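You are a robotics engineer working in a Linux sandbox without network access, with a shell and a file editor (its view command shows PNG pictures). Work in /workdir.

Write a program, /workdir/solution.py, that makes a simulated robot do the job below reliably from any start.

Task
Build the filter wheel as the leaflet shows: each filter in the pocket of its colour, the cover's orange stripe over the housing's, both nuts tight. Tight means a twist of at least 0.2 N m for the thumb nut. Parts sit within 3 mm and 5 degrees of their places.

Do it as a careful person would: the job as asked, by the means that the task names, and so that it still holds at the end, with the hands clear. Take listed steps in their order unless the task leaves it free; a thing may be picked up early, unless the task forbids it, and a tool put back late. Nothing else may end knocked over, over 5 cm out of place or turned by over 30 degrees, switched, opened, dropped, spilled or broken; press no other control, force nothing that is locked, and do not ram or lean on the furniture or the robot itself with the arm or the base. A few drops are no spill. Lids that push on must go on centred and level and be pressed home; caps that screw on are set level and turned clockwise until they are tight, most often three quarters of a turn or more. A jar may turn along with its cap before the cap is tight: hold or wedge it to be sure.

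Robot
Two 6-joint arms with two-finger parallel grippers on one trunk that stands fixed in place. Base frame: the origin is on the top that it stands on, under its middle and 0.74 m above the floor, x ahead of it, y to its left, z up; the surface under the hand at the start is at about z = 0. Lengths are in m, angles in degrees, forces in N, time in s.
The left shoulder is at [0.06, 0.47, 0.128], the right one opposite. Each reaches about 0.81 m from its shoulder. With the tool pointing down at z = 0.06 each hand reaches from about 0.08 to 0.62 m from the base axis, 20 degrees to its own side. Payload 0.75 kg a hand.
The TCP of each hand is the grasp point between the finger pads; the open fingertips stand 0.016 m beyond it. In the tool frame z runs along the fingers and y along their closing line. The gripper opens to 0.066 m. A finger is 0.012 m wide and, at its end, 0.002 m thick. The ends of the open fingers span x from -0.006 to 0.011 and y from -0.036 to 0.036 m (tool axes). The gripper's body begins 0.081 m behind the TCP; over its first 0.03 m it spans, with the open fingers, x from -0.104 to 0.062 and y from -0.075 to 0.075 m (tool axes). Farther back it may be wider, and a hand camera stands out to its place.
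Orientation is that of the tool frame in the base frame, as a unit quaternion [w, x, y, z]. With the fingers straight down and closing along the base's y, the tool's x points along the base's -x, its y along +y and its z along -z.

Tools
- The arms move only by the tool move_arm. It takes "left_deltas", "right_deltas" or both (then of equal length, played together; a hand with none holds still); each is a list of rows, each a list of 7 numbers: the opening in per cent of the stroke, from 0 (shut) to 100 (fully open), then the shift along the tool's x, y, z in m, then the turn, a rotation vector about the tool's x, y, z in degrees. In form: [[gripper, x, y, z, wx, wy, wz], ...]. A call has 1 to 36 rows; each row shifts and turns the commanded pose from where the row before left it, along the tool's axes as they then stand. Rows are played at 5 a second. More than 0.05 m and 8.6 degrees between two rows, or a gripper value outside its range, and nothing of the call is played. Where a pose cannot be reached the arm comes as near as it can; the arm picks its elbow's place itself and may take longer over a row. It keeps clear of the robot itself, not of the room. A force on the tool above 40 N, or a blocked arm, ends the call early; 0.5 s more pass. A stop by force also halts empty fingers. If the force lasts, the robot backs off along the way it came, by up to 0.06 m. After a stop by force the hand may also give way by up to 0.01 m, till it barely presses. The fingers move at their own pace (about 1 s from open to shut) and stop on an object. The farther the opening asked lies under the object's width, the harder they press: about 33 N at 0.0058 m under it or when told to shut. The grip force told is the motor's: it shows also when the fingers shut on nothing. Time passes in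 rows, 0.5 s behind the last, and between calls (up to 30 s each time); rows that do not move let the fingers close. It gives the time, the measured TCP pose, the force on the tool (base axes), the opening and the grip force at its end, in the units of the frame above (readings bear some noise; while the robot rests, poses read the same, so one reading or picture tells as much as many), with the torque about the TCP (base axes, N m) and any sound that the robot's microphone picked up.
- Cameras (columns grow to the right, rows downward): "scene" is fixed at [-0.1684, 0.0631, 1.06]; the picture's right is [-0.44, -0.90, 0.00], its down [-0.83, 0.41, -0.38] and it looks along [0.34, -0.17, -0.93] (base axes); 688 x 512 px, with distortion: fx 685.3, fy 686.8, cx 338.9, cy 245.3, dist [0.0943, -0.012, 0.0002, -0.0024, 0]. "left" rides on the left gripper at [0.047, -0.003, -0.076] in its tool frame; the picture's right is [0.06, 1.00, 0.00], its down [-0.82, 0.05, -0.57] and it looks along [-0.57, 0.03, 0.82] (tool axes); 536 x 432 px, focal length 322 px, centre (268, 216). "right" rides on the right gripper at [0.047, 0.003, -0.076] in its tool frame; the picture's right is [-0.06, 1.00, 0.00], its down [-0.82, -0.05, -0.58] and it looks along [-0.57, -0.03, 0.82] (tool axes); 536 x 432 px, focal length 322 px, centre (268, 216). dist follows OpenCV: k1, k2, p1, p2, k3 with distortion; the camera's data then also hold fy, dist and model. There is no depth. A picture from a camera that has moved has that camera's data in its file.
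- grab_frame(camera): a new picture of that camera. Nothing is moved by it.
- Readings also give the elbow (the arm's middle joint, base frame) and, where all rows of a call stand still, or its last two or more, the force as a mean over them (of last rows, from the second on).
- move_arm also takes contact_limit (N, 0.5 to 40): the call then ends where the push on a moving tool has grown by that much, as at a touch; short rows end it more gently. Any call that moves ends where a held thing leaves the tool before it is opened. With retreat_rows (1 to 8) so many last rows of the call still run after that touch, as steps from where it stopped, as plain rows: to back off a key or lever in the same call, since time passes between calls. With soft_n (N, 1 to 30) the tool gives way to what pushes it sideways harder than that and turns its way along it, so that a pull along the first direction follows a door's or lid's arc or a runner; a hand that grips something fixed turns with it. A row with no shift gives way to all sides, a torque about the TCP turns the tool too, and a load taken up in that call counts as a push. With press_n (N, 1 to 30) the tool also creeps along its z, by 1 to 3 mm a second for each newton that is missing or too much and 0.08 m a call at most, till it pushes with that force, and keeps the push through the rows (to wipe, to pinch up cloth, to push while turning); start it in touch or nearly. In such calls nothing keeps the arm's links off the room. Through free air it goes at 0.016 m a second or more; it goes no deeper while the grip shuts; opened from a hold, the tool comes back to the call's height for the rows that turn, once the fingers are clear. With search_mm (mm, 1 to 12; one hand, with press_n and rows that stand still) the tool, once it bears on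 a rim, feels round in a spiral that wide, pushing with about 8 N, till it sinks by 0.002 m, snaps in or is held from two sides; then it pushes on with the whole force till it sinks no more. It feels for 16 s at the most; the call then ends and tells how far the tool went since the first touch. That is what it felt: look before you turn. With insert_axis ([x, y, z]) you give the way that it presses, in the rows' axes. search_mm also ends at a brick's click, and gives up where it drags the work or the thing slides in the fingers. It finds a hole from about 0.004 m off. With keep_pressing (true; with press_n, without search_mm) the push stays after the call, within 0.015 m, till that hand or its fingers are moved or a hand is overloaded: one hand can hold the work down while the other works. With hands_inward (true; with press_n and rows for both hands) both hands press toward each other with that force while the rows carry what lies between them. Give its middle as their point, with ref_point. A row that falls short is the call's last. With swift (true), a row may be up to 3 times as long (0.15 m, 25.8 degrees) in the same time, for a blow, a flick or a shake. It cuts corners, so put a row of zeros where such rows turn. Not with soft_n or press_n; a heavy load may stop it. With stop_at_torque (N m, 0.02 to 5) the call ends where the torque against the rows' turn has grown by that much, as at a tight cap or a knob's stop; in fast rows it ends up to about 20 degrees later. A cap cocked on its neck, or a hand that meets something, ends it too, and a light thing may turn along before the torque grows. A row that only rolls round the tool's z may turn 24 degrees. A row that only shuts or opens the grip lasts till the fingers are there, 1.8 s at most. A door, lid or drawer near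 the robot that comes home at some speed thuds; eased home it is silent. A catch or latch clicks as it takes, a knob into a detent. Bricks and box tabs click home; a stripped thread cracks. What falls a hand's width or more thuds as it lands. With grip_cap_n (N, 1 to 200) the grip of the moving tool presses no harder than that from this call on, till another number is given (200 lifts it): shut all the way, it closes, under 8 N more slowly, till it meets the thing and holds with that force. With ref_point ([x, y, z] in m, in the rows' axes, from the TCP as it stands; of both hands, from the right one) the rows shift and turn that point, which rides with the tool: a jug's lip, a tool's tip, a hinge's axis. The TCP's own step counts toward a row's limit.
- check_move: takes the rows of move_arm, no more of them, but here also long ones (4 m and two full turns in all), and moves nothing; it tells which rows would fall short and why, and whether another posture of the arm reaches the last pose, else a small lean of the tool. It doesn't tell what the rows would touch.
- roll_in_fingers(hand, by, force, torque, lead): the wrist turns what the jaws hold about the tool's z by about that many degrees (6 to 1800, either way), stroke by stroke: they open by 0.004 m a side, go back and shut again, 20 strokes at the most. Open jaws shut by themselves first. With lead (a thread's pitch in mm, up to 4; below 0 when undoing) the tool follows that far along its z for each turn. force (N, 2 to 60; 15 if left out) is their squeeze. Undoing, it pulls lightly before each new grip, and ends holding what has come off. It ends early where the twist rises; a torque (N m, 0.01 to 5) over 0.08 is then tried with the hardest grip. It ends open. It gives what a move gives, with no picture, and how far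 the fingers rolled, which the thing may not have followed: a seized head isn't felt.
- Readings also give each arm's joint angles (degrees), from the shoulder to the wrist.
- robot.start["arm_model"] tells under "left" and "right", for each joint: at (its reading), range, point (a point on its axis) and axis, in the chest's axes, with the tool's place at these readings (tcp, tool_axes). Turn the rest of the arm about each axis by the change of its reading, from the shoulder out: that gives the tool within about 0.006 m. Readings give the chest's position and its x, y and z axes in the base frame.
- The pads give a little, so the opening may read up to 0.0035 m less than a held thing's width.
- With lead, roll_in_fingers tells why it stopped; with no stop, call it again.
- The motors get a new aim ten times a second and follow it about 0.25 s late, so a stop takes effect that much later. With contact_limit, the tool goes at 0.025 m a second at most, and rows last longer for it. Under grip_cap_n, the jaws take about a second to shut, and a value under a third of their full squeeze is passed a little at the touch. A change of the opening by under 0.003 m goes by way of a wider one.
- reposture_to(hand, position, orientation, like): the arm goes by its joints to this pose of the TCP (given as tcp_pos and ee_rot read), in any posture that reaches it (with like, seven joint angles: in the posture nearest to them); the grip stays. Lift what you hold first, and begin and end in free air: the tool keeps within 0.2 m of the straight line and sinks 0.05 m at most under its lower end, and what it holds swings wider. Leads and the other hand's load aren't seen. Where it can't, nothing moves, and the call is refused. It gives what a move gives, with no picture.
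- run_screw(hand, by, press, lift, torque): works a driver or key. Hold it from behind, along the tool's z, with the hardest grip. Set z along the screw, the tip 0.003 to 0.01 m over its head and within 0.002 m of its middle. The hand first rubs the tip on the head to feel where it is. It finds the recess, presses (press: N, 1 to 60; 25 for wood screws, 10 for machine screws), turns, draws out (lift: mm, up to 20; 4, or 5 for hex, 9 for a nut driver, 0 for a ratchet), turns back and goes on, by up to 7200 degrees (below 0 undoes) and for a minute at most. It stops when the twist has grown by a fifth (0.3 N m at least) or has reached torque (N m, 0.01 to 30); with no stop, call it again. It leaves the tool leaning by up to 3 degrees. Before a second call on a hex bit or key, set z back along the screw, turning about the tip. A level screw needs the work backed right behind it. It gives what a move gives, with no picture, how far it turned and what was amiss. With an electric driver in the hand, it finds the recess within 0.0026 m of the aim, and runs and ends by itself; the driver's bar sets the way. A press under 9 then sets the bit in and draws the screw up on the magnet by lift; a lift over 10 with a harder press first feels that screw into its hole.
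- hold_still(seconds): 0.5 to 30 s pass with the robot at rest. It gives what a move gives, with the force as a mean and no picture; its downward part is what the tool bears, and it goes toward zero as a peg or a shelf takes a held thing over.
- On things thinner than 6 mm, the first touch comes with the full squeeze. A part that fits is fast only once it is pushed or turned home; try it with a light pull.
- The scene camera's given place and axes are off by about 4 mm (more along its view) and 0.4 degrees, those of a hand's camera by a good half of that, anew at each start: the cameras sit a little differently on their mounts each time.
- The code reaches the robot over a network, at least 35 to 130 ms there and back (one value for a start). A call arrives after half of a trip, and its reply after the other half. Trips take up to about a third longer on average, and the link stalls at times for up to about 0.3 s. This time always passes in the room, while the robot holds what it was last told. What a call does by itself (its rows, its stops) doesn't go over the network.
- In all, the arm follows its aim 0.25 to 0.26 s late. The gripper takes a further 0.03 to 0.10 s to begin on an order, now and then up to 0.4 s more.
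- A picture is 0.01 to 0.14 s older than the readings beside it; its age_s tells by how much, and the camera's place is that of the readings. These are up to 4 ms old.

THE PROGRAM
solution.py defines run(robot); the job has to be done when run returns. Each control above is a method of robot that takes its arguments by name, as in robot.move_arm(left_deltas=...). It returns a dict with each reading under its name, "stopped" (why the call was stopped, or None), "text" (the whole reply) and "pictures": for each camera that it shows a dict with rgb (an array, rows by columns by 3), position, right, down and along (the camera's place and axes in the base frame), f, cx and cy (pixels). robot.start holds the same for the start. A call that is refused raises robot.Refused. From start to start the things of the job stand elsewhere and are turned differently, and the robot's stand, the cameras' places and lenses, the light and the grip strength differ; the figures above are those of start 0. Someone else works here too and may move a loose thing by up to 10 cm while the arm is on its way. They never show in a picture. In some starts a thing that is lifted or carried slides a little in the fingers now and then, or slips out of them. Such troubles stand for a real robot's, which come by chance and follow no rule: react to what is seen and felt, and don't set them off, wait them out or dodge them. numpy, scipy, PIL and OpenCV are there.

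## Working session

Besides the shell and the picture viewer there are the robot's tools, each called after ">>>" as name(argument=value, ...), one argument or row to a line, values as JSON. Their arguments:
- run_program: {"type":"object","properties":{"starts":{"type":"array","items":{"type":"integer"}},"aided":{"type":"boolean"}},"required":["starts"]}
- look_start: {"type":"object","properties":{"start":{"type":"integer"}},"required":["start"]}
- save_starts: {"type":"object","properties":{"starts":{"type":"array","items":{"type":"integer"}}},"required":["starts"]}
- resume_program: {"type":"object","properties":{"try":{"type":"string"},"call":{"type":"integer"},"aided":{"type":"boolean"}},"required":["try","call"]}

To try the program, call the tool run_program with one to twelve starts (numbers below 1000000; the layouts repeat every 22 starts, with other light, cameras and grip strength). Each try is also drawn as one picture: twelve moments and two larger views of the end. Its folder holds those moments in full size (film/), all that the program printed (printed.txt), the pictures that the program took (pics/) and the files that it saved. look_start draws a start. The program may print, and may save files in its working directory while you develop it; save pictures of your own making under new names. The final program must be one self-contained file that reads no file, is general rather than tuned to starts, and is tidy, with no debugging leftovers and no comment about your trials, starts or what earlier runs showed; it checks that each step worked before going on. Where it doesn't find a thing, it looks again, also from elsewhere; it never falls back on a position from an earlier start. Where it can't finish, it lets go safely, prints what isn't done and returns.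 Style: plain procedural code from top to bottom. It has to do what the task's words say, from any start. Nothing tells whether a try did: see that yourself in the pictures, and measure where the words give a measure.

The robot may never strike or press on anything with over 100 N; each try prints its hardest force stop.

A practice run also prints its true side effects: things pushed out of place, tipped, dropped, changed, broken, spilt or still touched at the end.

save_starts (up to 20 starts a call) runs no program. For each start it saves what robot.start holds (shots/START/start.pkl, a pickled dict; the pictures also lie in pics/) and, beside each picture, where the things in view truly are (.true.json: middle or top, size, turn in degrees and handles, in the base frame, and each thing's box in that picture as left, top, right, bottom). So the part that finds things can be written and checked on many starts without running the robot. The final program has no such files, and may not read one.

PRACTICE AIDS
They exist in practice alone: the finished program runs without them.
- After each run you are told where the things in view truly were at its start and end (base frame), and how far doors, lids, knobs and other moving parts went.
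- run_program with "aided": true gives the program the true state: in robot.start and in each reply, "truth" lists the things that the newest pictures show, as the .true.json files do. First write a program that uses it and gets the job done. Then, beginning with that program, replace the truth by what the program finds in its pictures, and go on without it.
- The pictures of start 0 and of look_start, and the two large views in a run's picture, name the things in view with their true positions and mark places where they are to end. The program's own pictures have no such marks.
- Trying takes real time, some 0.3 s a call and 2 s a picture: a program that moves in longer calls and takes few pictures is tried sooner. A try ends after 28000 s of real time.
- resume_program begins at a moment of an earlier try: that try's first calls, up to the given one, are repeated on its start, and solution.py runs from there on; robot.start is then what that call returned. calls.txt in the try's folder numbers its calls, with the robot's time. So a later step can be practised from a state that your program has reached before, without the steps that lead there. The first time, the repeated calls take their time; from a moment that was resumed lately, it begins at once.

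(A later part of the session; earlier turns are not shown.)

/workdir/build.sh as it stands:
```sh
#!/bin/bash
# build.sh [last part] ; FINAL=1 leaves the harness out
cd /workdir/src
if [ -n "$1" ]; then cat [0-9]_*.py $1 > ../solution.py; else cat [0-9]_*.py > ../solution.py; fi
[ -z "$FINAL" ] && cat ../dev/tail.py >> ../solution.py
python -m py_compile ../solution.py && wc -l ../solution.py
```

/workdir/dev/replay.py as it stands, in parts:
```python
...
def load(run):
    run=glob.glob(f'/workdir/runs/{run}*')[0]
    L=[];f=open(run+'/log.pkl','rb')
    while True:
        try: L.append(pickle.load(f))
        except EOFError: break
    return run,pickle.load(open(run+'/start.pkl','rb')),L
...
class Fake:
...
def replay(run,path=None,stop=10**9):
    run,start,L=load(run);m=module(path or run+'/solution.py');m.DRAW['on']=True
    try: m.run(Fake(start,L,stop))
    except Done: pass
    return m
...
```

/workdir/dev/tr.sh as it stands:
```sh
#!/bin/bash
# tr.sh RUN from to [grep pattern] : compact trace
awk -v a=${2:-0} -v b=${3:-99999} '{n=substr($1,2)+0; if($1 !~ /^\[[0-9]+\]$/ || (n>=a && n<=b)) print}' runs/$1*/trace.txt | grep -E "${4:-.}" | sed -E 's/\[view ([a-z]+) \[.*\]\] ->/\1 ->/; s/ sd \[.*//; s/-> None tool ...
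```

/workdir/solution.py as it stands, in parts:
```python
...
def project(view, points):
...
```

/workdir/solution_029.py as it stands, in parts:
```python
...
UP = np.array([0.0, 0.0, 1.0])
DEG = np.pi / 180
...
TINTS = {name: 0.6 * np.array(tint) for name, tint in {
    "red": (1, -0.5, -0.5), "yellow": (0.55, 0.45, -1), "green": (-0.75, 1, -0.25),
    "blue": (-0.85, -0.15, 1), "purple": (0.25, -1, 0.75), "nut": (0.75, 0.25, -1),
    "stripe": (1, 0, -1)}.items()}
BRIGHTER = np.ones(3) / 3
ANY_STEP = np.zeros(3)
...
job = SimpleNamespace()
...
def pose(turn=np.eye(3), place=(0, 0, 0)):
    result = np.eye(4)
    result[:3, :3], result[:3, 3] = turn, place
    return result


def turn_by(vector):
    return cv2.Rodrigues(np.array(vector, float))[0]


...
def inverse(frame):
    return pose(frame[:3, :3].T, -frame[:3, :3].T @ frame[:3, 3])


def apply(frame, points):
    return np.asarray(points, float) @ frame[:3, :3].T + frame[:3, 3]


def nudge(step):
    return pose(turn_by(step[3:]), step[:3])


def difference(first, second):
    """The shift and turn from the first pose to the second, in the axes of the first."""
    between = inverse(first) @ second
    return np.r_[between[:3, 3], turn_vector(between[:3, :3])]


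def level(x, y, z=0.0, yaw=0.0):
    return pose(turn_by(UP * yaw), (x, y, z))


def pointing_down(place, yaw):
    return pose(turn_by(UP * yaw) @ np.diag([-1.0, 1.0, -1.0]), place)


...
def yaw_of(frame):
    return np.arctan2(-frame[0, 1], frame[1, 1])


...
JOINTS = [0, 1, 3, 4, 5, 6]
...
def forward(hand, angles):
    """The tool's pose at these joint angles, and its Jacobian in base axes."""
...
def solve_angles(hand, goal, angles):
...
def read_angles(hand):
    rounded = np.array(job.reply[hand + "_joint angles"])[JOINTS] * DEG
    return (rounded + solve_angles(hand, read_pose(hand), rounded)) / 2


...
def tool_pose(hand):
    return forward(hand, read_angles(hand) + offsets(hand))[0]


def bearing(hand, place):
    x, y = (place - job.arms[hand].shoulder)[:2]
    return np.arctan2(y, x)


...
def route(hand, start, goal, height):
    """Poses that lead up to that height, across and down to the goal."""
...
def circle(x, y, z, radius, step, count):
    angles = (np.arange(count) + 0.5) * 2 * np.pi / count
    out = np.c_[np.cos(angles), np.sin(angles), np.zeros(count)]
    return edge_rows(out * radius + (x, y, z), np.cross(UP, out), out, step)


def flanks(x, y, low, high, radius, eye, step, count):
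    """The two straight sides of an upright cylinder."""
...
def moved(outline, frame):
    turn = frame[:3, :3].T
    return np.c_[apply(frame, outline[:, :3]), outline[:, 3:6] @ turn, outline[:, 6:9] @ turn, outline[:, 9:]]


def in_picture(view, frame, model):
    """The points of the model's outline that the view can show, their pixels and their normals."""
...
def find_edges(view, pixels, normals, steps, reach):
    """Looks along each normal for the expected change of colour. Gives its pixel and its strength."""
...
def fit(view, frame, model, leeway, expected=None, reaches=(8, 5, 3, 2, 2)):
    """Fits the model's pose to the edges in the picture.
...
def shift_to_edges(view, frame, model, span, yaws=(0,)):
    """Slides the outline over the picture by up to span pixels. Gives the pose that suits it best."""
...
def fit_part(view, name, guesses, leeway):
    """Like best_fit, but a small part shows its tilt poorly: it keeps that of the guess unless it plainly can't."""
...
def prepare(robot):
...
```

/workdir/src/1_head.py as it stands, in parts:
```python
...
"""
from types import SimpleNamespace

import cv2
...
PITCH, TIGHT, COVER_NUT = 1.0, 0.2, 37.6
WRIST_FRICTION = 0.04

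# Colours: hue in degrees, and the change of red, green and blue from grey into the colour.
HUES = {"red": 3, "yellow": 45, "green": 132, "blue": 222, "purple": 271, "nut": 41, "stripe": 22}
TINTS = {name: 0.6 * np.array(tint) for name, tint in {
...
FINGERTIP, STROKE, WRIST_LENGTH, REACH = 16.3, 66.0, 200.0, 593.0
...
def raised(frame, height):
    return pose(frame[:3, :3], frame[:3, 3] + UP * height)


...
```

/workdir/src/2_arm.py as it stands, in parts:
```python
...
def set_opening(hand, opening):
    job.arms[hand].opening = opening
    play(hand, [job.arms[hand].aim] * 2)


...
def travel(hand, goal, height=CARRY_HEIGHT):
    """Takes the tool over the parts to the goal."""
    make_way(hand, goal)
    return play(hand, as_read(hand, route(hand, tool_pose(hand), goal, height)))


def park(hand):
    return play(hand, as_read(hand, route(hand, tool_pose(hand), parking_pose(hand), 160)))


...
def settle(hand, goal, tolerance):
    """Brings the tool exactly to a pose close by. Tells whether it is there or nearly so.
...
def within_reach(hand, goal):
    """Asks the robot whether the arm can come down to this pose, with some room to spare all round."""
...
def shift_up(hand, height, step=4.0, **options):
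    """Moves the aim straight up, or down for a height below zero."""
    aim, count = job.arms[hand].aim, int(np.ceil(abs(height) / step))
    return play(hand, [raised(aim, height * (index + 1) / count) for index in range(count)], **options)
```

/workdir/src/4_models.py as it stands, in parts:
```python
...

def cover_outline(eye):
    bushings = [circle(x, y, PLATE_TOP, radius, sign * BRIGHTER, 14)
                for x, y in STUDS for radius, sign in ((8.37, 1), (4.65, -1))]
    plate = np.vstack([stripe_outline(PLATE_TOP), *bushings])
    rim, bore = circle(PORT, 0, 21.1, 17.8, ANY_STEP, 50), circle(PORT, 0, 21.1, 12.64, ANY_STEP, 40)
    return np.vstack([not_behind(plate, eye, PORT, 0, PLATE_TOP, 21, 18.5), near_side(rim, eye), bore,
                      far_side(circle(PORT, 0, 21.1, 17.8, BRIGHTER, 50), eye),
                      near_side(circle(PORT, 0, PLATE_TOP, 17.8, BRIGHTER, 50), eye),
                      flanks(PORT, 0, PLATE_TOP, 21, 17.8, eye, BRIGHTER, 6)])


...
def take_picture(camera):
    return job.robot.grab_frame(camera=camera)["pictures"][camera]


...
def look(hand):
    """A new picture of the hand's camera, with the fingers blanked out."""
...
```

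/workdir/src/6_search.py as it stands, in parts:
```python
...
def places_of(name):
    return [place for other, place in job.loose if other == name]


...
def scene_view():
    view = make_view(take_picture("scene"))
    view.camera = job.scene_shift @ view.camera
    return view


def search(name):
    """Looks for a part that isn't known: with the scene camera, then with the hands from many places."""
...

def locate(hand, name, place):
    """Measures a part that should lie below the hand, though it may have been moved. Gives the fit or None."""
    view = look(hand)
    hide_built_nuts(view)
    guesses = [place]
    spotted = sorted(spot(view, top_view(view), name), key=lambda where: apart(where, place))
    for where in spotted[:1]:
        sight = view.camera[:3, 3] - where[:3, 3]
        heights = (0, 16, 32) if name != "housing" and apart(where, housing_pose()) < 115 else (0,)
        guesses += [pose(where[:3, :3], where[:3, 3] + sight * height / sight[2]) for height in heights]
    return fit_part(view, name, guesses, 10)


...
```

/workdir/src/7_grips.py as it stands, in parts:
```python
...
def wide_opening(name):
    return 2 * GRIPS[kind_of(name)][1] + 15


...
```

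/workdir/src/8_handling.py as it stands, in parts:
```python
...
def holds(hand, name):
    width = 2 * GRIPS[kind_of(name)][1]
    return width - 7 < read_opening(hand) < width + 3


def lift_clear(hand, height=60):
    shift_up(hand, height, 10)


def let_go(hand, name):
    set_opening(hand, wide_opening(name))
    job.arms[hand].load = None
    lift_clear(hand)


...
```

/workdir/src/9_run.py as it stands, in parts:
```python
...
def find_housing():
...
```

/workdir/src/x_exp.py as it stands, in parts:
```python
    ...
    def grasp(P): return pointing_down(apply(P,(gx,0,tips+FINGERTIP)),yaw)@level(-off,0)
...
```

View /workdir/view/a.png

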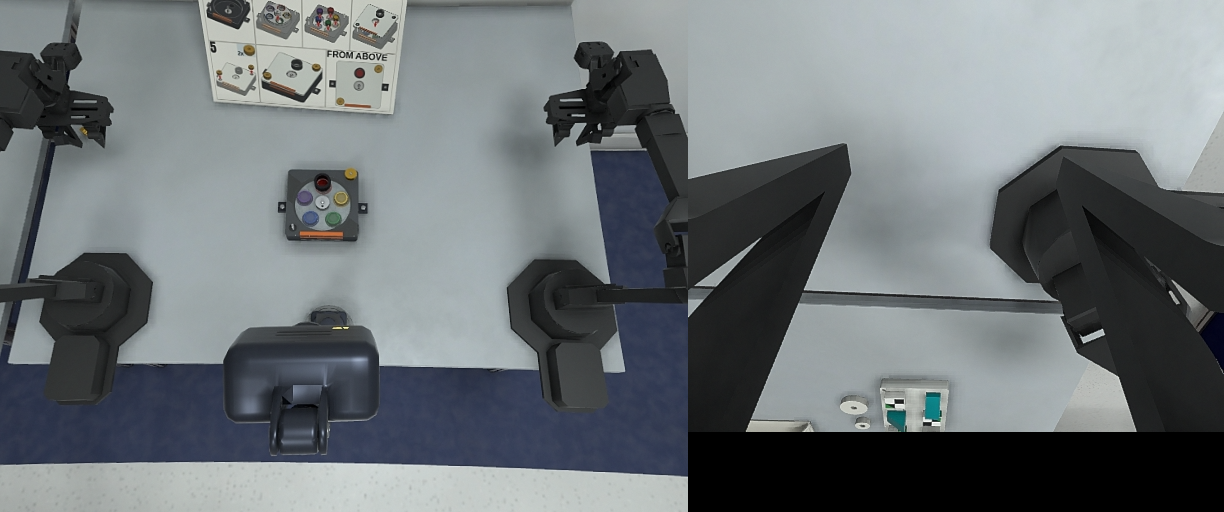

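```bash
cd /workdir; cat src/x_chk.py | head -20; cat > dev/leanmap.py <<'E'
import pickle, numpy as np, sys
sys.path.insert(0, '/workdir')
src = open('/workdir/solution_029.py').read(); exec(src)
st = pickle.load(open('runs/031_start602214/start.pkl', 'rb'))
class R: start = st
prepare(R)
rng = np.array(st['arm_model']['left']['range'])[JOINTS]; print(rng.tolist())
hand = 'left'; arm = job.arms[hand]; print(arm.shoulder, np.round(read_angles(hand) / DEG))
for x, y in ((443, 551), (300, 250), (200, 200), (130, 100), (400, 150), (150, 0), (380, 0)):
    out = []
    for lean in (40, -45):
        s = ''
        for rel in range(-180, 180, 15):
            p = np.array([x, y, 12.]); yaw = bearing(hand, p) + rel * DEG
            q = read_angles(hand)
            for f in route(hand, tool_pose(hand), pointing_down(p + UP * 30, yaw), 105): q = solve_angles(hand, f, q)
            for l in np.linspace(0, lean, 5):
                g = pointing_down(p, yaw) @ nudge((0, 0, 0, 0, l * DEG, 0)) @ pose(place=(-3.5, 0, -12.3)); q = solve_angles(hand, g, q)
            ok = np.abs(difference(g, forward(hand, q)[0])[:3]).max() < 1
            bad = np.nonzero((q / DEG < rng[:, 0] + 3) | (q / DEG > rng[:, 1] - 3))[0]
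            s += 'x' if not ok else str(bad[0] + 1) if len(bad) else '.'
        out.append(s)
    print((x, y), *out)
E
python dev/leanmap.py
```

```text
def run(robot):
    job.robot, job.reply = robot, robot.start
    job.errors = np.zeros(15)
    job.arms = {hand: describe_arm(robot.start, hand) for hand in HANDS}
    for hand in HANDS: park(hand)
    def chk(hand,p,tw,lean):
        yaw=bearing(hand,np.array(p))+tw*DEG
        g=pointing_down((p[0],p[1],8),yaw)@nudge((0,0,0,0,lean*DEG,0))@pose(place=(-2.5,0,-FINGERTIP))
        fr=route(hand,tool_pose(hand),raised(g,60),105)
        fr=as_read(hand,fr[:-2:3]+fr[-2:]+[g])
        rows=[];a=job.arms[hand].aim
        for f in fr:
            d=difference(a,f);rows.append([65,*(d[:3]/1000).tolist(),*(d[3:]/DEG).tolist()]);a=f
        try: t=robot.check_move(**{hand+'_deltas':rows})['text']
        except robot.Refused: return 'R'
        n=len(rows)
        return '.' if 'fall short' not in t else ('o' if f'{n} (' not in t else 'a' if 'another posture' in t else 'X')
    for r in (68,85,100,115):
        for lean in (0,15,30,45,-15,-30,-45):
            p=(60+r*.5,-470+r*.866,0)
[[-175.0, 175.0], [-104.0, 70.0], [2.0, 178.0], [-175.0, 175.0], [-105.0, 126.0], [-175.0, 175.0]]
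[ 60.  470.2 128.1] [ 53.  24.  57.   0. 101.  53.]
(443, 551) 6....................... 6.......................
(300, 250) 6....................... 6.......................
(200, 200) 6....................... 66......................
(130, 100) 6....................... 6.......................
(400, 150) 6..........2x2.......... xx2...................2x
(150, 0) 6.........2xxx2......... xxx...................xx
(380, 0) 6......xxxxxxxxxxx...... xxxxxx.............xxxxx
```

```bash
cd /workdir; cat > src/x_fall.py <<'E'

KNURL = (10.45, 12.56, 4.55)
def knurl_grasp(place, quarters, yaw, lean):
    point = np.r_[place[:2], max(KNURL[quarters], 8.5)]
    return pointing_down(point, yaw) @ nudge((0, 0, 0, 0, lean * DEG, 0)) @ pose(place=(-3.5, 0, 4.5 - FINGERTIP))

def carry_over(hand, grasp, release):
    job.arms[hand].opening = wide_opening("nut")
    print('reach', within_reach(hand, grasp), within_reach(hand, release))
    travel(hand, raised(grasp, 45)); look(hand)
    if settle(hand, raised(grasp, 25), 1.2):
        shift_up(hand, grasp[2, 3] - tool_pose(hand)[2, 3], contact_limit=15)
    set_opening(hand, 0); look(hand); take_picture('scene')
    lift_clear(hand, 50)
    if holds(hand, "nut"):
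        travel(hand, raised(release, 45))
        settle(hand, raised(release, 25), 1.5)
        shift_up(hand, release[2, 3] - 1 - tool_pose(hand)[2, 3], 3, contact_limit=15)
        look(hand); take_picture('scene')
    let_go(hand, "nut")

def views(hand, p, tag):
    job.arms[hand].opening = STROKE
    out = []
    for yaw, dx, dy, h in ((0, 0, 0, 86), (60, 10, -10, 86), (120, -10, 5, 86), (-90, 0, 0, 50), (-150, 5, 10, 86), (-30, 0, 0, 50)):
        travel(hand, pointing_down((p[0] + dx, p[1] + dy, h), yaw * DEG)); out.append(look(hand))
    park(hand); out.append(scene_view())
    print(tag, [(t['name'], t.get('middle'), t.get('turn')) for t in job.robot.truth if 'nut' in t['name']])
    _pk.dump(out, open(tag + '.pkl', 'wb'))

def build():
    find_housing()
    search("nut")
    hand = "left"
    place = min(places_of("nut"), key=lambda p: np.linalg.norm(p[:2, 3] - (300, 300)))
    travel(hand, pointing_down(place[:3, 3] + UP * 86, 0))
    p = locate(hand, "nut", place).pose[:3, 3]
    b = bearing(hand, p)
    carry_over(hand, knurl_grasp(p, 0, b, -45), knurl_grasp(p, 1, b, 40))
    views(hand, p, 'rim')
    carry_over(hand, knurl_grasp(p, 1, b, -45), knurl_grasp(p, 2, b, 40))
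    views(hand, p, 'head')
    carry_over(hand, knurl_grasp(p, 2, b, 40), knurl_grasp(p, 1, b, -45))
    views(hand, p, 'rim2')
    carry_over(hand, knurl_grasp(p, 1, b, 40), knurl_grasp(p, 0, b, -45))
    views(hand, p, 'up')
    print(p, b / DEG)
E
./build.sh x_fall.py
```

```text
1567 ../solution.py
```

>>> run_program(
  starts=[8],
  aided=true,
)

```text
start 8: the program ran to its end; ended at 311 s after 155 calls; force stops 0; side effects: none; picture: runs/032_start8/film.png
truly, at the start (base frame, m): filter disc middle [0.3, 0.182, 0.012], turned -122.0 degrees; red filter middle [0.236, -0.342, 0.009], turned -40.0 degrees; yellow filter middle [0.055, -0.175, 0.009], turned -117.0 degrees; green filter middle [0.02, 0.099, 0.009], turned -169.0 degrees; blue filter middle [0.277, -0.272, 0.009], turned 140.0 degrees; purple filter middle [0.416, 0.007, 0.009], turned 156.0 degrees; clear cover middle [0.401, -0.192, 0.011], turned 0.0 degrees; thumb nut middle [0.082, 0.018, 0.008], turned -149.0 degrees; thumb nut middle [0.327, 0.309, 0.008], turned -37.0 degrees; leaflet middle [0.619, 0.066, 0.133], turned -93.0 degrees
truly, at the end (base frame, m): filter disc middle [0.3, 0.182, 0.012], turned -122.0 degrees; red filter middle [0.236, -0.342, 0.009], turned -40.0 degrees; yellow filter middle [0.055, -0.175, 0.009], turned -117.0 degrees; green filter middle [0.02, 0.099, 0.009], turned -169.0 degrees; blue filter middle [0.277, -0.272, 0.009], turned 140.0 degrees; purple filter middle [0.416, 0.007, 0.009], turned 156.0 degrees; clear cover middle [0.401, -0.192, 0.011], turned 0.0 degrees; thumb nut middle [0.082, 0.018, 0.008], turned -149.0 degrees; thumb nut middle [0.309, 0.32, 0.008], turned -39.0 degrees
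reach True True
rim [('thumb nut', None, None), ('thumb nut', None, None)]
reach True True
head [('thumb nut', None, None), ('thumb nut', None, None)]
reach True True
rim2 [('thumb nut', None, None), ('thumb nut', None, None)]
reach True True
up [('thumb nut', None, None), ('thumb nut', None, None)]
[323.4  311.05  -0.3 ] -31.10881628910116
The filter wheel is built.
calls 155 clock 311.1 cpu 14.5
```

```bash
cd /workdir; cp solution_029.py solution.py; W=130 dev/tr.sh 032_start8 28 999 'shift_up \[left -|set_opening \[left 0|settle .*False|> ' | head -14; python - <<'E'
import pickle, numpy as np, cv2
exec(open('/workdir/solution_029.py').read())
rows = []
for tag in ('rim', 'head', 'rim2', 'up'):
    row = []
    for v in pickle.load(open(f'runs/032_start8/{tag}.pkl', 'rb')):
        u, w = project(v, np.array([[318., 314, 10]]))[0]
        s = 75 if v.image.shape[1] == 536 else 25
        row.append(cv2.resize(cv2.getRectSubPix(np.uint8(v.image), (2 * s, 2 * s), (u, w)), (200, 200), interpolation=cv2.INTER_CUBIC))
    rows.append(np.hstack(row))
cv2.imwrite('view/a.png', np.vstack(rows)[..., ::-1])
E
```

```text
[28] within_reach [left <332.2 305.8 19.3 y-31.1 t40.0>] -> True 
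[34] shift_up [left -25.09] -> True tool<318.0 312.3 20.8 y-31.3 t45.0> op=39.9 F=[0.1, -1.7, 5.3] Tz=0.05
[35] set_opening [left 0] tool<318.5 312.5 20.8 y-31.5 t45.2> op=24.5 F=[1.3, -1.9, 5.5] Tz=0.03
[38] shift_up [left 50 10] -> True tool<314.5 318.7 64.5 y-30.8 t44.0> op=24.5 F=[0.1, -0.7, -7.9] Tz=0.01
[41] shift_up [left -24.50 3] -> True tool<333.3 305.0 20.2 y-31.4 t39.9> op=24.5 F=[-0.1, 0.6, 3.1] Tz=-0.03
[44] set_opening [left 40.20] tool<333.2 305.0 19.6 y-31.4 t40.0> op=39.9 F=[2.6, -0.2, 3.1] Tz=-0.08
[45] shift_up [left 60 10] -> True tool<331.6 306.4 69.4 y-31.3 t41.6> op=39.9 F=[0.5, 0.7, -6.6] Tz=-0.08
[61] within_reach [left <318.4 314.1 23.4 y-31.1 t45.0>] -> True 
[62] within_reach [left <332.2 305.8 15.3 y-31.1 t40.0>] -> True 
[67] shift_up [left -26.01] -> True tool<316.9 312.8 22.1 y-31.6 t45.0> op=39.8 F=[1.1, -1.7, 4.8] Tz=-0.02
[68] set_opening [left 0] tool<316.7 312.8 21.5 y-31.7 t45.0> op=24.6 F=[-0.9, -1.1, 5.1] Tz=0.05
[71] shift_up [left 50 10] -> True tool<314.4 317.4 64.2 y-31.2 t43.8> op=24.6 F=[0.8, 0.1, -8.2] Tz=0.05
[74] shift_up [left -24.93 3] -> True tool<332.1 306.2 14.1 y-31.3 t40.0> op=24.6 F=[2.6, -1.1, 3.0] Tz=0.01
[77] set_opening [left 40.20] tool<332.0 306.2 13.2 y-31.3 t40.1> op=40.7 F=[1.7, -0.9, 2.3] Tz=-0.04
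```

View /workdir/view/a.png

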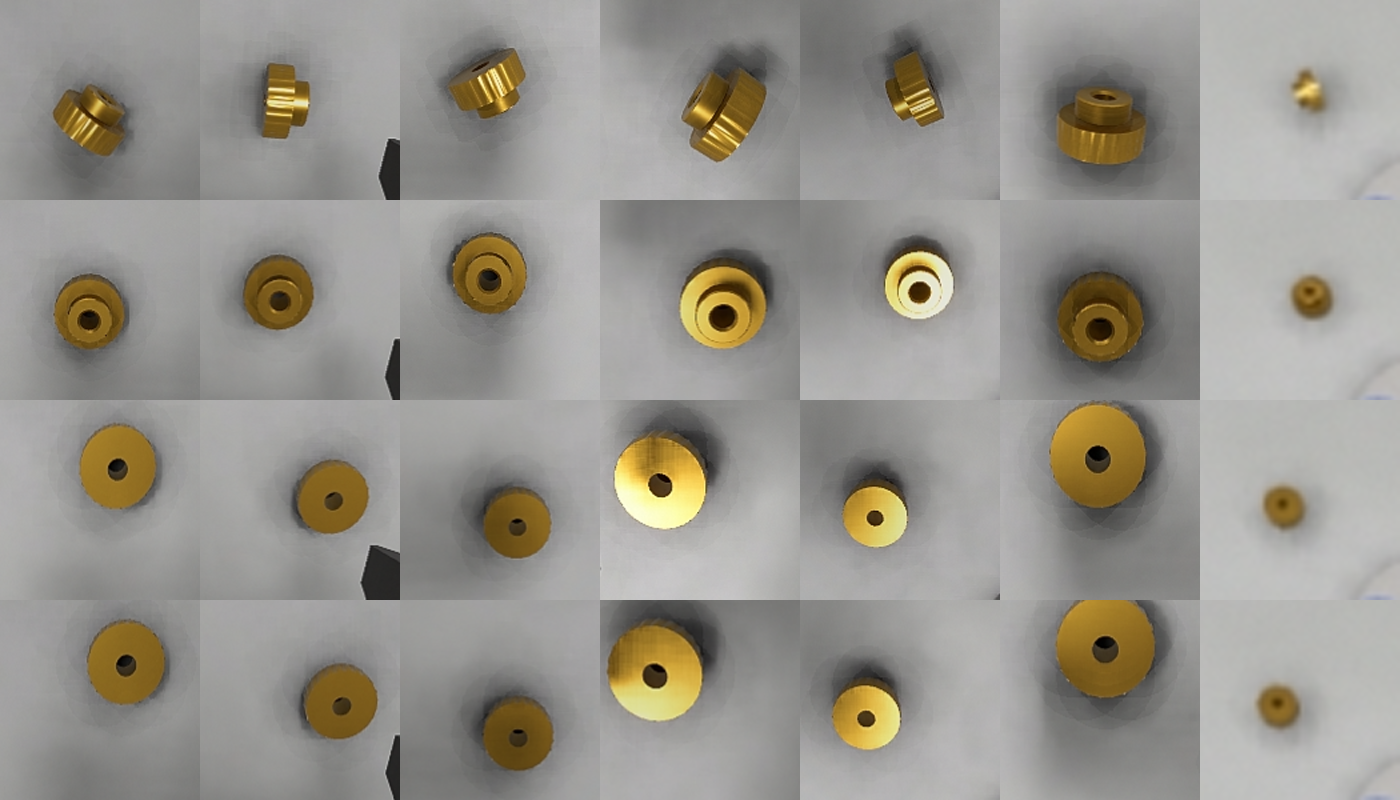

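```bash
cd /workdir; cat > dev/fallen_model.py <<'E'
KNURL = (10.45, 12.56, 4.55)
def tipped(quarters):
    return pose(turn_by((0, quarters * np.pi / 2, 0)), UP * KNURL[quarters]) @ level(0, 0, -KNURL[0])

def fallen_nut_outline(eye, quarters):
    eye, bodies, edges = apply(inverse(tipped(quarters)), eye), ((12.56, 5.9, 15), (COLLAR, 0, 5.9)), []
    for radius, low, top in bodies:
        edges.append(flanks(0, 0, low + 1, top - 1, radius, eye, -TINTS["nut"], 6))
        for z, outward in ((low, -1), (top, 1)):
            edges.append(circle(0, 0, z, radius, -TINTS["nut"], int(5 * radius)))
            edges[-1][:, 8] = outward
    edges = np.vstack(edges)
    sight = (edges[:, :3] + 0.3 * edges[:, 6:9])[:, None] + np.outer(np.arange(-30, 30), eye / np.linalg.norm(eye))
    across, z = np.hypot(sight[..., 0], sight[..., 1]), sight[..., 2]
    blocked = np.any([(across < radius) & (z > low) & (z < top) for radius, low, top in bodies], 0)
    edges[blocked.any(1), 9:] = ANY_STEP
    holes = [circle(0, 0, 15 * (eye[2] > 0), 3.34, BRIGHTER, 16)] if abs(eye[2]) > 60 else []
    return moved(np.vstack([edges[~blocked[:, 30:].any(1)], *holes]), tipped(quarters))
COLLAR = 8.0
def hypotheses(view, place):
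    out = []
    for quarters, yaws in ((0, (0,)), (1, range(0, 360, 30)), (2, (0,))):
        model = lambda eye: fallen_nut_outline(eye, quarters)
        fits = []
        for yaw in yaws:
            guess = level(*place[:3, 3], yaw * DEG)
            fits.append(fit(view, shift_to_edges(view, guess, model, 30), model, (10, 3, 0.4, 15), guess))
        out.append(max(fits, key=lambda f: f.share))
    return out
E
cat > dev/fallen_test.py <<'E'
import pickle, numpy as np, cv2, time
exec(open('/workdir/solution_029.py').read()); exec(open('/workdir/dev/fallen_model.py').read())
for tag, c in (('rim', (322, 310)), ('head', (323, 311)), ('up', (306, 322))):
    for v in pickle.load(open(f'runs/032_start8/{tag}.pkl', 'rb'))[:6]:
        t = time.time(); place = level(*c)
        up = fit_part(v, 'nut', [place], 10)
        print(tag, 'old', up and f'{up.share:.2f}', ' | '.join(f'{f.share:.2f} n{f.count} {f.pose[0,3]:.1f} {f.pose[1,3]:.1f} {f.pose[2,3]:.1f} y{yaw_of(f.pose)/DEG:.0f}' for f in hypotheses(v, place)), f'{time.time()-t:.1f}s')
E
python dev/fallen_test.py
```

```text
rim old None 0.34 n42 327.1 309.9 -0.7 y-1 | 0.91 n135 326.3 310.8 -2.1 y-32 | 0.39 n69 328.3 309.7 3.1 y8 2.3s
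rim old None 0.28 n35 315.4 310.0 -0.5 y1 | 0.64 n93 325.7 311.9 -4.6 y-31 | 0.34 n60 326.3 312.2 1.5 y-4 2.1s
rim old 0.45 0.34 n43 326.3 309.8 0.2 y-4 | 0.92 n130 325.7 310.6 -2.2 y-31 | 0.33 n59 324.0 311.6 -0.7 y3 1.9s
rim old None 0.27 n34 326.3 309.5 -0.7 y-0 | 0.82 n122 326.0 310.2 -1.1 y-31 | 0.22 n39 326.7 307.6 1.2 y2 2.3s
rim old None 0.29 n37 324.9 310.0 -1.8 y3 | 0.72 n103 325.0 309.7 -4.1 y-31 | 0.41 n72 323.0 309.4 -2.1 y6 2.2s
rim old None 0.25 n31 326.0 311.2 -1.1 y4 | 0.91 n134 325.8 310.5 -0.5 y-31 | 0.30 n53 329.1 310.2 -1.4 y1 2.1s
head old 0.71 0.66 n83 323.0 310.5 -1.8 y6 | 0.42 n66 324.0 310.5 -6.4 y-179 | 0.78 n139 325.2 310.5 -3.0 y-4 2.0s
head old 0.64 0.55 n69 324.0 308.4 -1.7 y6 | 0.45 n63 324.9 310.9 -8.8 y-152 | 0.75 n133 324.8 310.9 -2.8 y-5 1.7s
head old 0.70 0.62 n78 325.4 308.6 -1.0 y8 | 0.45 n63 324.8 310.4 -8.3 y-94 | 0.72 n127 324.9 309.9 -1.0 y-6 1.9s
head old 0.77 0.61 n76 324.8 311.7 -3.7 y6 | 0.44 n60 324.7 311.4 -6.3 y116 | 0.42 n74 325.2 308.3 -5.3 y-1 1.8s
head old 0.70 0.68 n86 326.6 311.3 -2.1 y2 | 0.49 n72 326.1 311.6 -5.0 y-89 | 0.60 n107 325.2 310.0 -1.2 y-5 1.9s
head old 0.81 0.74 n93 323.9 311.2 -3.7 y4 | 0.45 n61 324.6 310.7 -7.2 y176 | 0.56 n100 325.4 310.4 -2.1 y4 2.0s
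up old 0.78 0.73 n92 305.0 321.6 0.1 y-4 | 0.38 n53 306.3 322.1 -4.1 y-179 | 0.21 n38 306.9 322.4 -0.7 y4 2.1s
up old 0.87 0.80 n100 305.2 322.2 -2.2 y-2 | 0.39 n57 304.4 320.3 -0.5 y29 | 0.18 n31 305.2 323.2 1.3 y-12 2.0s
up old 0.84 0.82 n103 305.6 321.2 -1.7 y4 | 0.43 n60 305.5 321.3 -3.0 y-87 | 0.21 n38 304.7 322.6 0.4 y-9 1.9s
up old 0.89 0.49 n61 305.5 320.6 -1.8 y2 | 0.40 n59 305.5 320.5 -2.9 y-116 | 0.30 n54 305.0 318.5 -0.7 y8 2.2s
up old 0.92 0.91 n114 305.8 321.1 -1.8 y-4 | 0.44 n61 301.9 318.8 -9.8 y87 | 0.27 n48 302.2 319.0 -0.5 y5 2.1s
up old 0.85 0.74 n93 305.2 321.9 -0.2 y-1 | 0.36 n50 305.4 321.7 -1.9 y155 | 0.14 n25 307.2 321.2 -0.3 y4 2.1s
```

```bash
cd /workdir; cat > dev/fallen_test2.py <<'E'
import pickle, numpy as np, cv2, time
exec(open('/workdir/solution_029.py').read()); exec(open('/workdir/dev/fallen_model.py').read())
V = pickle.load(open(f'runs/032_start8/head.pkl', 'rb'))[:6]; R = pickle.load(open(f'runs/032_start8/rim.pkl', 'rb'))[:6]
def run(views, q, g):
    model = lambda eye: fallen_nut_outline(eye, q)
    return [max((fit(v, s, model, (10, 3, 0.4, 15), g) for s in (g, shift_to_edges(v, g, model, 30))), key=lambda f: f.share) for v in views]
for COLLAR in (7.0, 7.25, 7.5, 7.75, 8.0, 8.25):
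    print(COLLAR, np.round([f.share for f in run(V, 2, level(324, 310))], 2), np.round([f.share for f in run(R, 1, level(325, 310, 0, -0.5))], 2))
COLLAR = 7.5
row = []
for q, views, g in ((2, V, level(324, 310)),):
  for v, f in zip(views, run(views, q, g)):
    o, px, nr = in_picture(v, f.pose, lambda eye: fallen_nut_outline(eye, q)); t, s = find_edges(v, px, nr, o[:, 9:], 2)
    c = px.mean(0); im = cv2.resize(cv2.getRectSubPix(np.uint8(v.image), (80, 80), tuple(c)), (400, 400), interpolation=cv2.INTER_CUBIC)
    for p, tt, ss, n in zip(px, t, s, nr):
        cv2.circle(im, tuple(np.int32((p - c + 40) * 5)), 2, (0, 0, 255) if ss < 2.5 else (0, 255, 0) if abs((tt - p) @ n) < 0.9 else (255, 0, 0), -1)
    row.append(im)
cv2.imwrite('view/a.png', np.vstack([np.hstack(row[:3]), np.hstack(row[3:])])[..., ::-1])
E
python dev/fallen_test2.py
```

```text
7.0 [0.58 0.55 0.53 0.58 0.58 0.6 ] [0.78 0.58 0.86 0.76 0.67 0.79]
7.25 [0.6  0.56 0.59 0.49 0.63 0.71] [0.81 0.62 0.87 0.79 0.7  0.88]
7.5 [0.72 0.61 0.71 0.52 0.71 0.63] [0.91 0.62 0.93 0.82 0.77 0.86]
7.75 [0.82 0.69 0.77 0.57 0.73 0.58] [0.94 0.66 0.94 0.86 0.79 0.82]
8.0 [0.77 0.73 0.71 0.7  0.64 0.81] [0.91 0.64 0.93 0.82 0.74 0.91]
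8.25 [0.74 0.68 0.7  0.63 0.71 0.72] [0.86 0.66 0.86 0.77 0.69 0.83]
```

View /workdir/view/a.png

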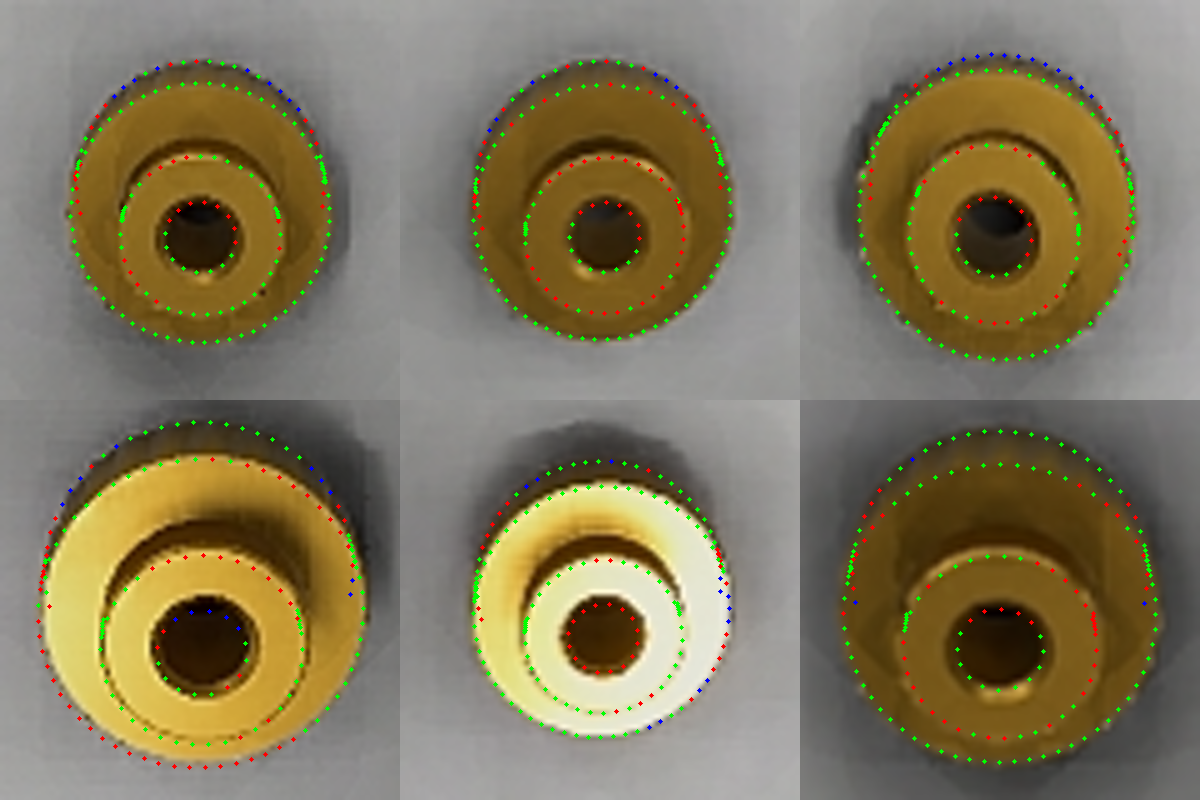

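```bash
cd /workdir; cat dev/replay.py | head -24; nproc
```

```text
"""replay.py RUN [solution file] : re-runs a solution against a logged run; draws the fits into view/fits"""
import sys, pickle, os, numpy as np, cv2, importlib.util, glob
def load(run):
    run=glob.glob(f'/workdir/runs/{run}*')[0]
    L=[];f=open(run+'/log.pkl','rb')
    while True:
        try: L.append(pickle.load(f))
        except EOFError: break
    return run,pickle.load(open(run+'/start.pkl','rb')),L
class Done(BaseException): pass
class Fake:
    class Refused(Exception): pass
    def __init__(s,start,L,stop): s.start=start;s.L=L;s.n=0;s.t=open('/tmp/trace.txt','w');s.stop=stop;s.truth=start.get('truth')
    def __getattr__(s,name):
        def call(**kw):
            if s.n>=min(len(s.L),s.stop) or s.L[s.n][0]!=name: print('replay ends at',s.n,name); raise Done
            r=s.L[s.n][2];s.n+=1
            if isinstance(r,str): raise s.Refused(r)
            if r.get('truth'): s.truth=r['truth']
            return r
        return call
def follow(run,path):
    """replays even when the number of settle moves differs"""
    run,start,L=load(run);m=module(path);m.DRAW['on']=True
2
```

```bash
cd /workdir; mkdir -p dev/nutviews; cat > dev/dumpnuts.py <<'E'
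import sys, pickle, glob, os
os.environ['OMP_NUM_THREADS'] = '1'
sys.path.insert(0, '/workdir/dev')
import replay, cv2
cv2.setNumThreads(1)
run, start, L = replay.load(sys.argv[1])
g = {'__name__': 'm'}; exec(open(run + '/solution.py').read(), g)
out = []; f0 = g['fit_part']
def fit_part(view, name, guesses, leeway):
    r = f0(view, name, guesses, leeway)
    if name == 'nut' and leeway == 10:
        v = g['SimpleNamespace'](**vars(view)); v.image = v.image.astype('uint8'); out.append((v, guesses, r, g['housing_pose']()))
    return r
g['fit_part'] = fit_part
sys.stdout = open(os.devnull, 'w')
try: g['run'](replay.Fake(start, L, 9999))
except replay.Done: pass
pickle.dump(out, open('/workdir/dev/nutviews/' + os.path.basename(run) + '.pkl', 'wb'))
E
time (ls runs | grep -E '^(028|030|031)_' | timeout 570 xargs -P 2 -n 1 python dev/dumpnuts.py); ls dev/nutviews | wc -l
```

```text
30
real	9m30.022s
user	17m26.430s
sys	0m41.831s
```

```bash
cd /workdir; cp -r src src_bak031; python - <<'E'
def sub(path, old, new):
    s = open(path).read(); assert s.count(old) == 1, (path, old, s.count(old)); open(path, 'w').write(s.replace(old, new))
sub('src/1_head.py', """WRIST_FRICTION = 0.04
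""", """WRIST_FRICTION = 0.04
# The height of the middle of a nut's knurl when the nut stands upright, lies on its rim, or lies on its head.
KNURL = (10.45, 12.56, 4.55)
""")
sub('src/4_models.py', """def cover_outline(eye):""", '''def tipped(quarters):
    """The pose of a nut tipped by so many quarter turns, in a level frame on the table under its knurl."""
    return pose(turn_by((0, quarters * np.pi / 2, 0)), UP * KNURL[quarters]) @ level(0, 0, -KNURL[0])


def quarters_tipped(place):
    return int(round(np.arccos(np.clip(place[2, 2], -1, 1)) / (np.pi / 2)))


def fallen_nut_outline(eye, quarters):
    """The knurl and the collar of a tipped nut, less what either hides."""
    eye, bodies, edges = apply(inverse(tipped(quarters)), eye), ((12.56, 5.9, 15), (7.9, 0, 5.9)), []
    for radius, low, top in bodies:
        edges.append(flanks(0, 0, low + 1, top - 1, radius, eye, -TINTS["nut"], 6))
        for z in (low, top):
            edges.append(circle(0, 0, z, radius, -TINTS["nut"], int(5 * radius)))
            edges[-1][:, 8] = np.sign(z - KNURL[0])
    edges = np.vstack(edges)
    sight = (edges[:, :3] + 0.3 * edges[:, 6:9])[:, None] + np.outer(np.arange(-30, 30), eye / np.linalg.norm(eye))
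    across, along = np.hypot(sight[..., 0], sight[..., 1]), sight[..., 2]
    blocked = np.any([(across < radius) & (along > low) & (along < top) for radius, low, top in bodies], 0)
    edges[blocked.any(1), 9:] = ANY_STEP
    hole = [circle(0, 0, 0, 3.85, BRIGHTER, 24)] if eye[2] < -60 else []
    return moved(np.vstack([edges[~blocked[:, 30:].any(1)], *hole]), tipped(quarters))


def cover_outline(eye):''')
sub('src/6_search.py', """def locate(hand, name, place):""", '''def fit_fallen(view, guesses):
    """The best fit of a nut that lies on its rim or on its head, or None if neither suits the picture."""
    fits = []
    for quarters, yaws in ((1, range(0, 360, 15)), (2, (0,))):
        model = partial(fallen_nut_outline, quarters=quarters)
        for guess in guesses:
            start = shift_to_edges(view, guess, model, 44, yaws)
            fits.append(fit(view, start, model, (10, 3, 0.4, 10), level(*guess[:3, 3], yaw_of(start))))
            fits[-1].pose = fits[-1].pose @ tipped(quarters)
    best = max(fits, key=lambda found: found.share)
    return best if best.share > 0.55 and best.count > 70 else None


def locate(hand, name, place):''')
sub('src/1_head.py', "from types import SimpleNamespace\n", "from functools import partial\nfrom types import SimpleNamespace\n")
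E
cat src/[0-9]_*.py > /tmp/s.py; cat > dev/fallen_test.py <<'E'
import pickle, numpy as np, cv2, time, glob
exec(open('/tmp/s.py').read().replace('best.share > 0.55 and best.count > 70', 'True'))
for tag, c in (('rim', (322, 310)), ('head', (323, 311)), ('up', (306, 322))):
    s = ''
    for v in pickle.load(open(f'runs/032_start8/{tag}.pkl', 'rb'))[:6]:
        t = time.time(); place = level(*c)
        up = fit_part(v, 'nut', [place], 10); f = fit_fallen(v, [place])
        s += f' | {up.count if up else 0} q{quarters_tipped(f.pose)} {f.share:.2f} n{f.count} y{yaw_of(f.pose)/DEG:.0f}'
    print(tag, s, f'{time.time()-t:.1f}s')
res = []
for p in glob.glob('dev/nutviews/*.pkl'):
    for v, guesses, up, h in pickle.load(open(p, 'rb')):
        v.image = np.float32(v.image); f = fit_fallen(v, guesses)
        res.append((round(f.share, 2), f.count, quarters_tipped(f.pose), up and round(up.share, 2), up and up.count))
res.sort(key=lambda r: -r[0]); print(len(res), res[:10]); print(sorted(r[3] or 0 for r in res)[:12])
E
python dev/fallen_test.py
```

```text
rim  | 0 q1 0.89 n151 y-31 | 0 q1 0.65 n94 y-31 | 50 q1 0.93 n130 y-31 | 0 q1 0.83 n142 y-31 | 0 q1 0.77 n109 y-31 | 0 q1 0.86 n146 y-31 0.8s
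head  | 80 q2 0.79 n164 y-6 | 72 q2 0.78 n161 y5 | 78 q2 0.77 n161 y-3 | 87 q2 0.60 n125 y3 | 80 q2 0.81 n167 y-3 | 91 q2 0.69 n142 y1 0.7s
up  | 86 q2 0.21 n43 y-8 | 99 q2 0.42 n87 y15 | 95 q1 0.34 n58 y120 | 99 q1 0.31 n52 y-104 | 106 q2 0.33 n68 y1 | 93 q1 0.22 n38 y-12 0.7s
76 [(0.58, 120, 2, 0.97, 113), (0.57, 118, 2, 0.98, 114), (0.42, 58, 1, 0.84, 94), (0.41, 57, 1, 0.78, 87), (0.4, 55, 1, 0.83, 93), (0.4, 55, 1, 0.81, 92), (0.4, 55, 1, 0.86, 97), (0.39, 66, 1, 0.8, 90), (0.39, 66, 1, 0.85, 96), (0.39, 54, 1, 0.84, 95)]
[0, 0.75, 0.75, 0.75, 0.76, 0.77, 0.78, 0.78, 0.78, 0.78, 0.78, 0.79]
```

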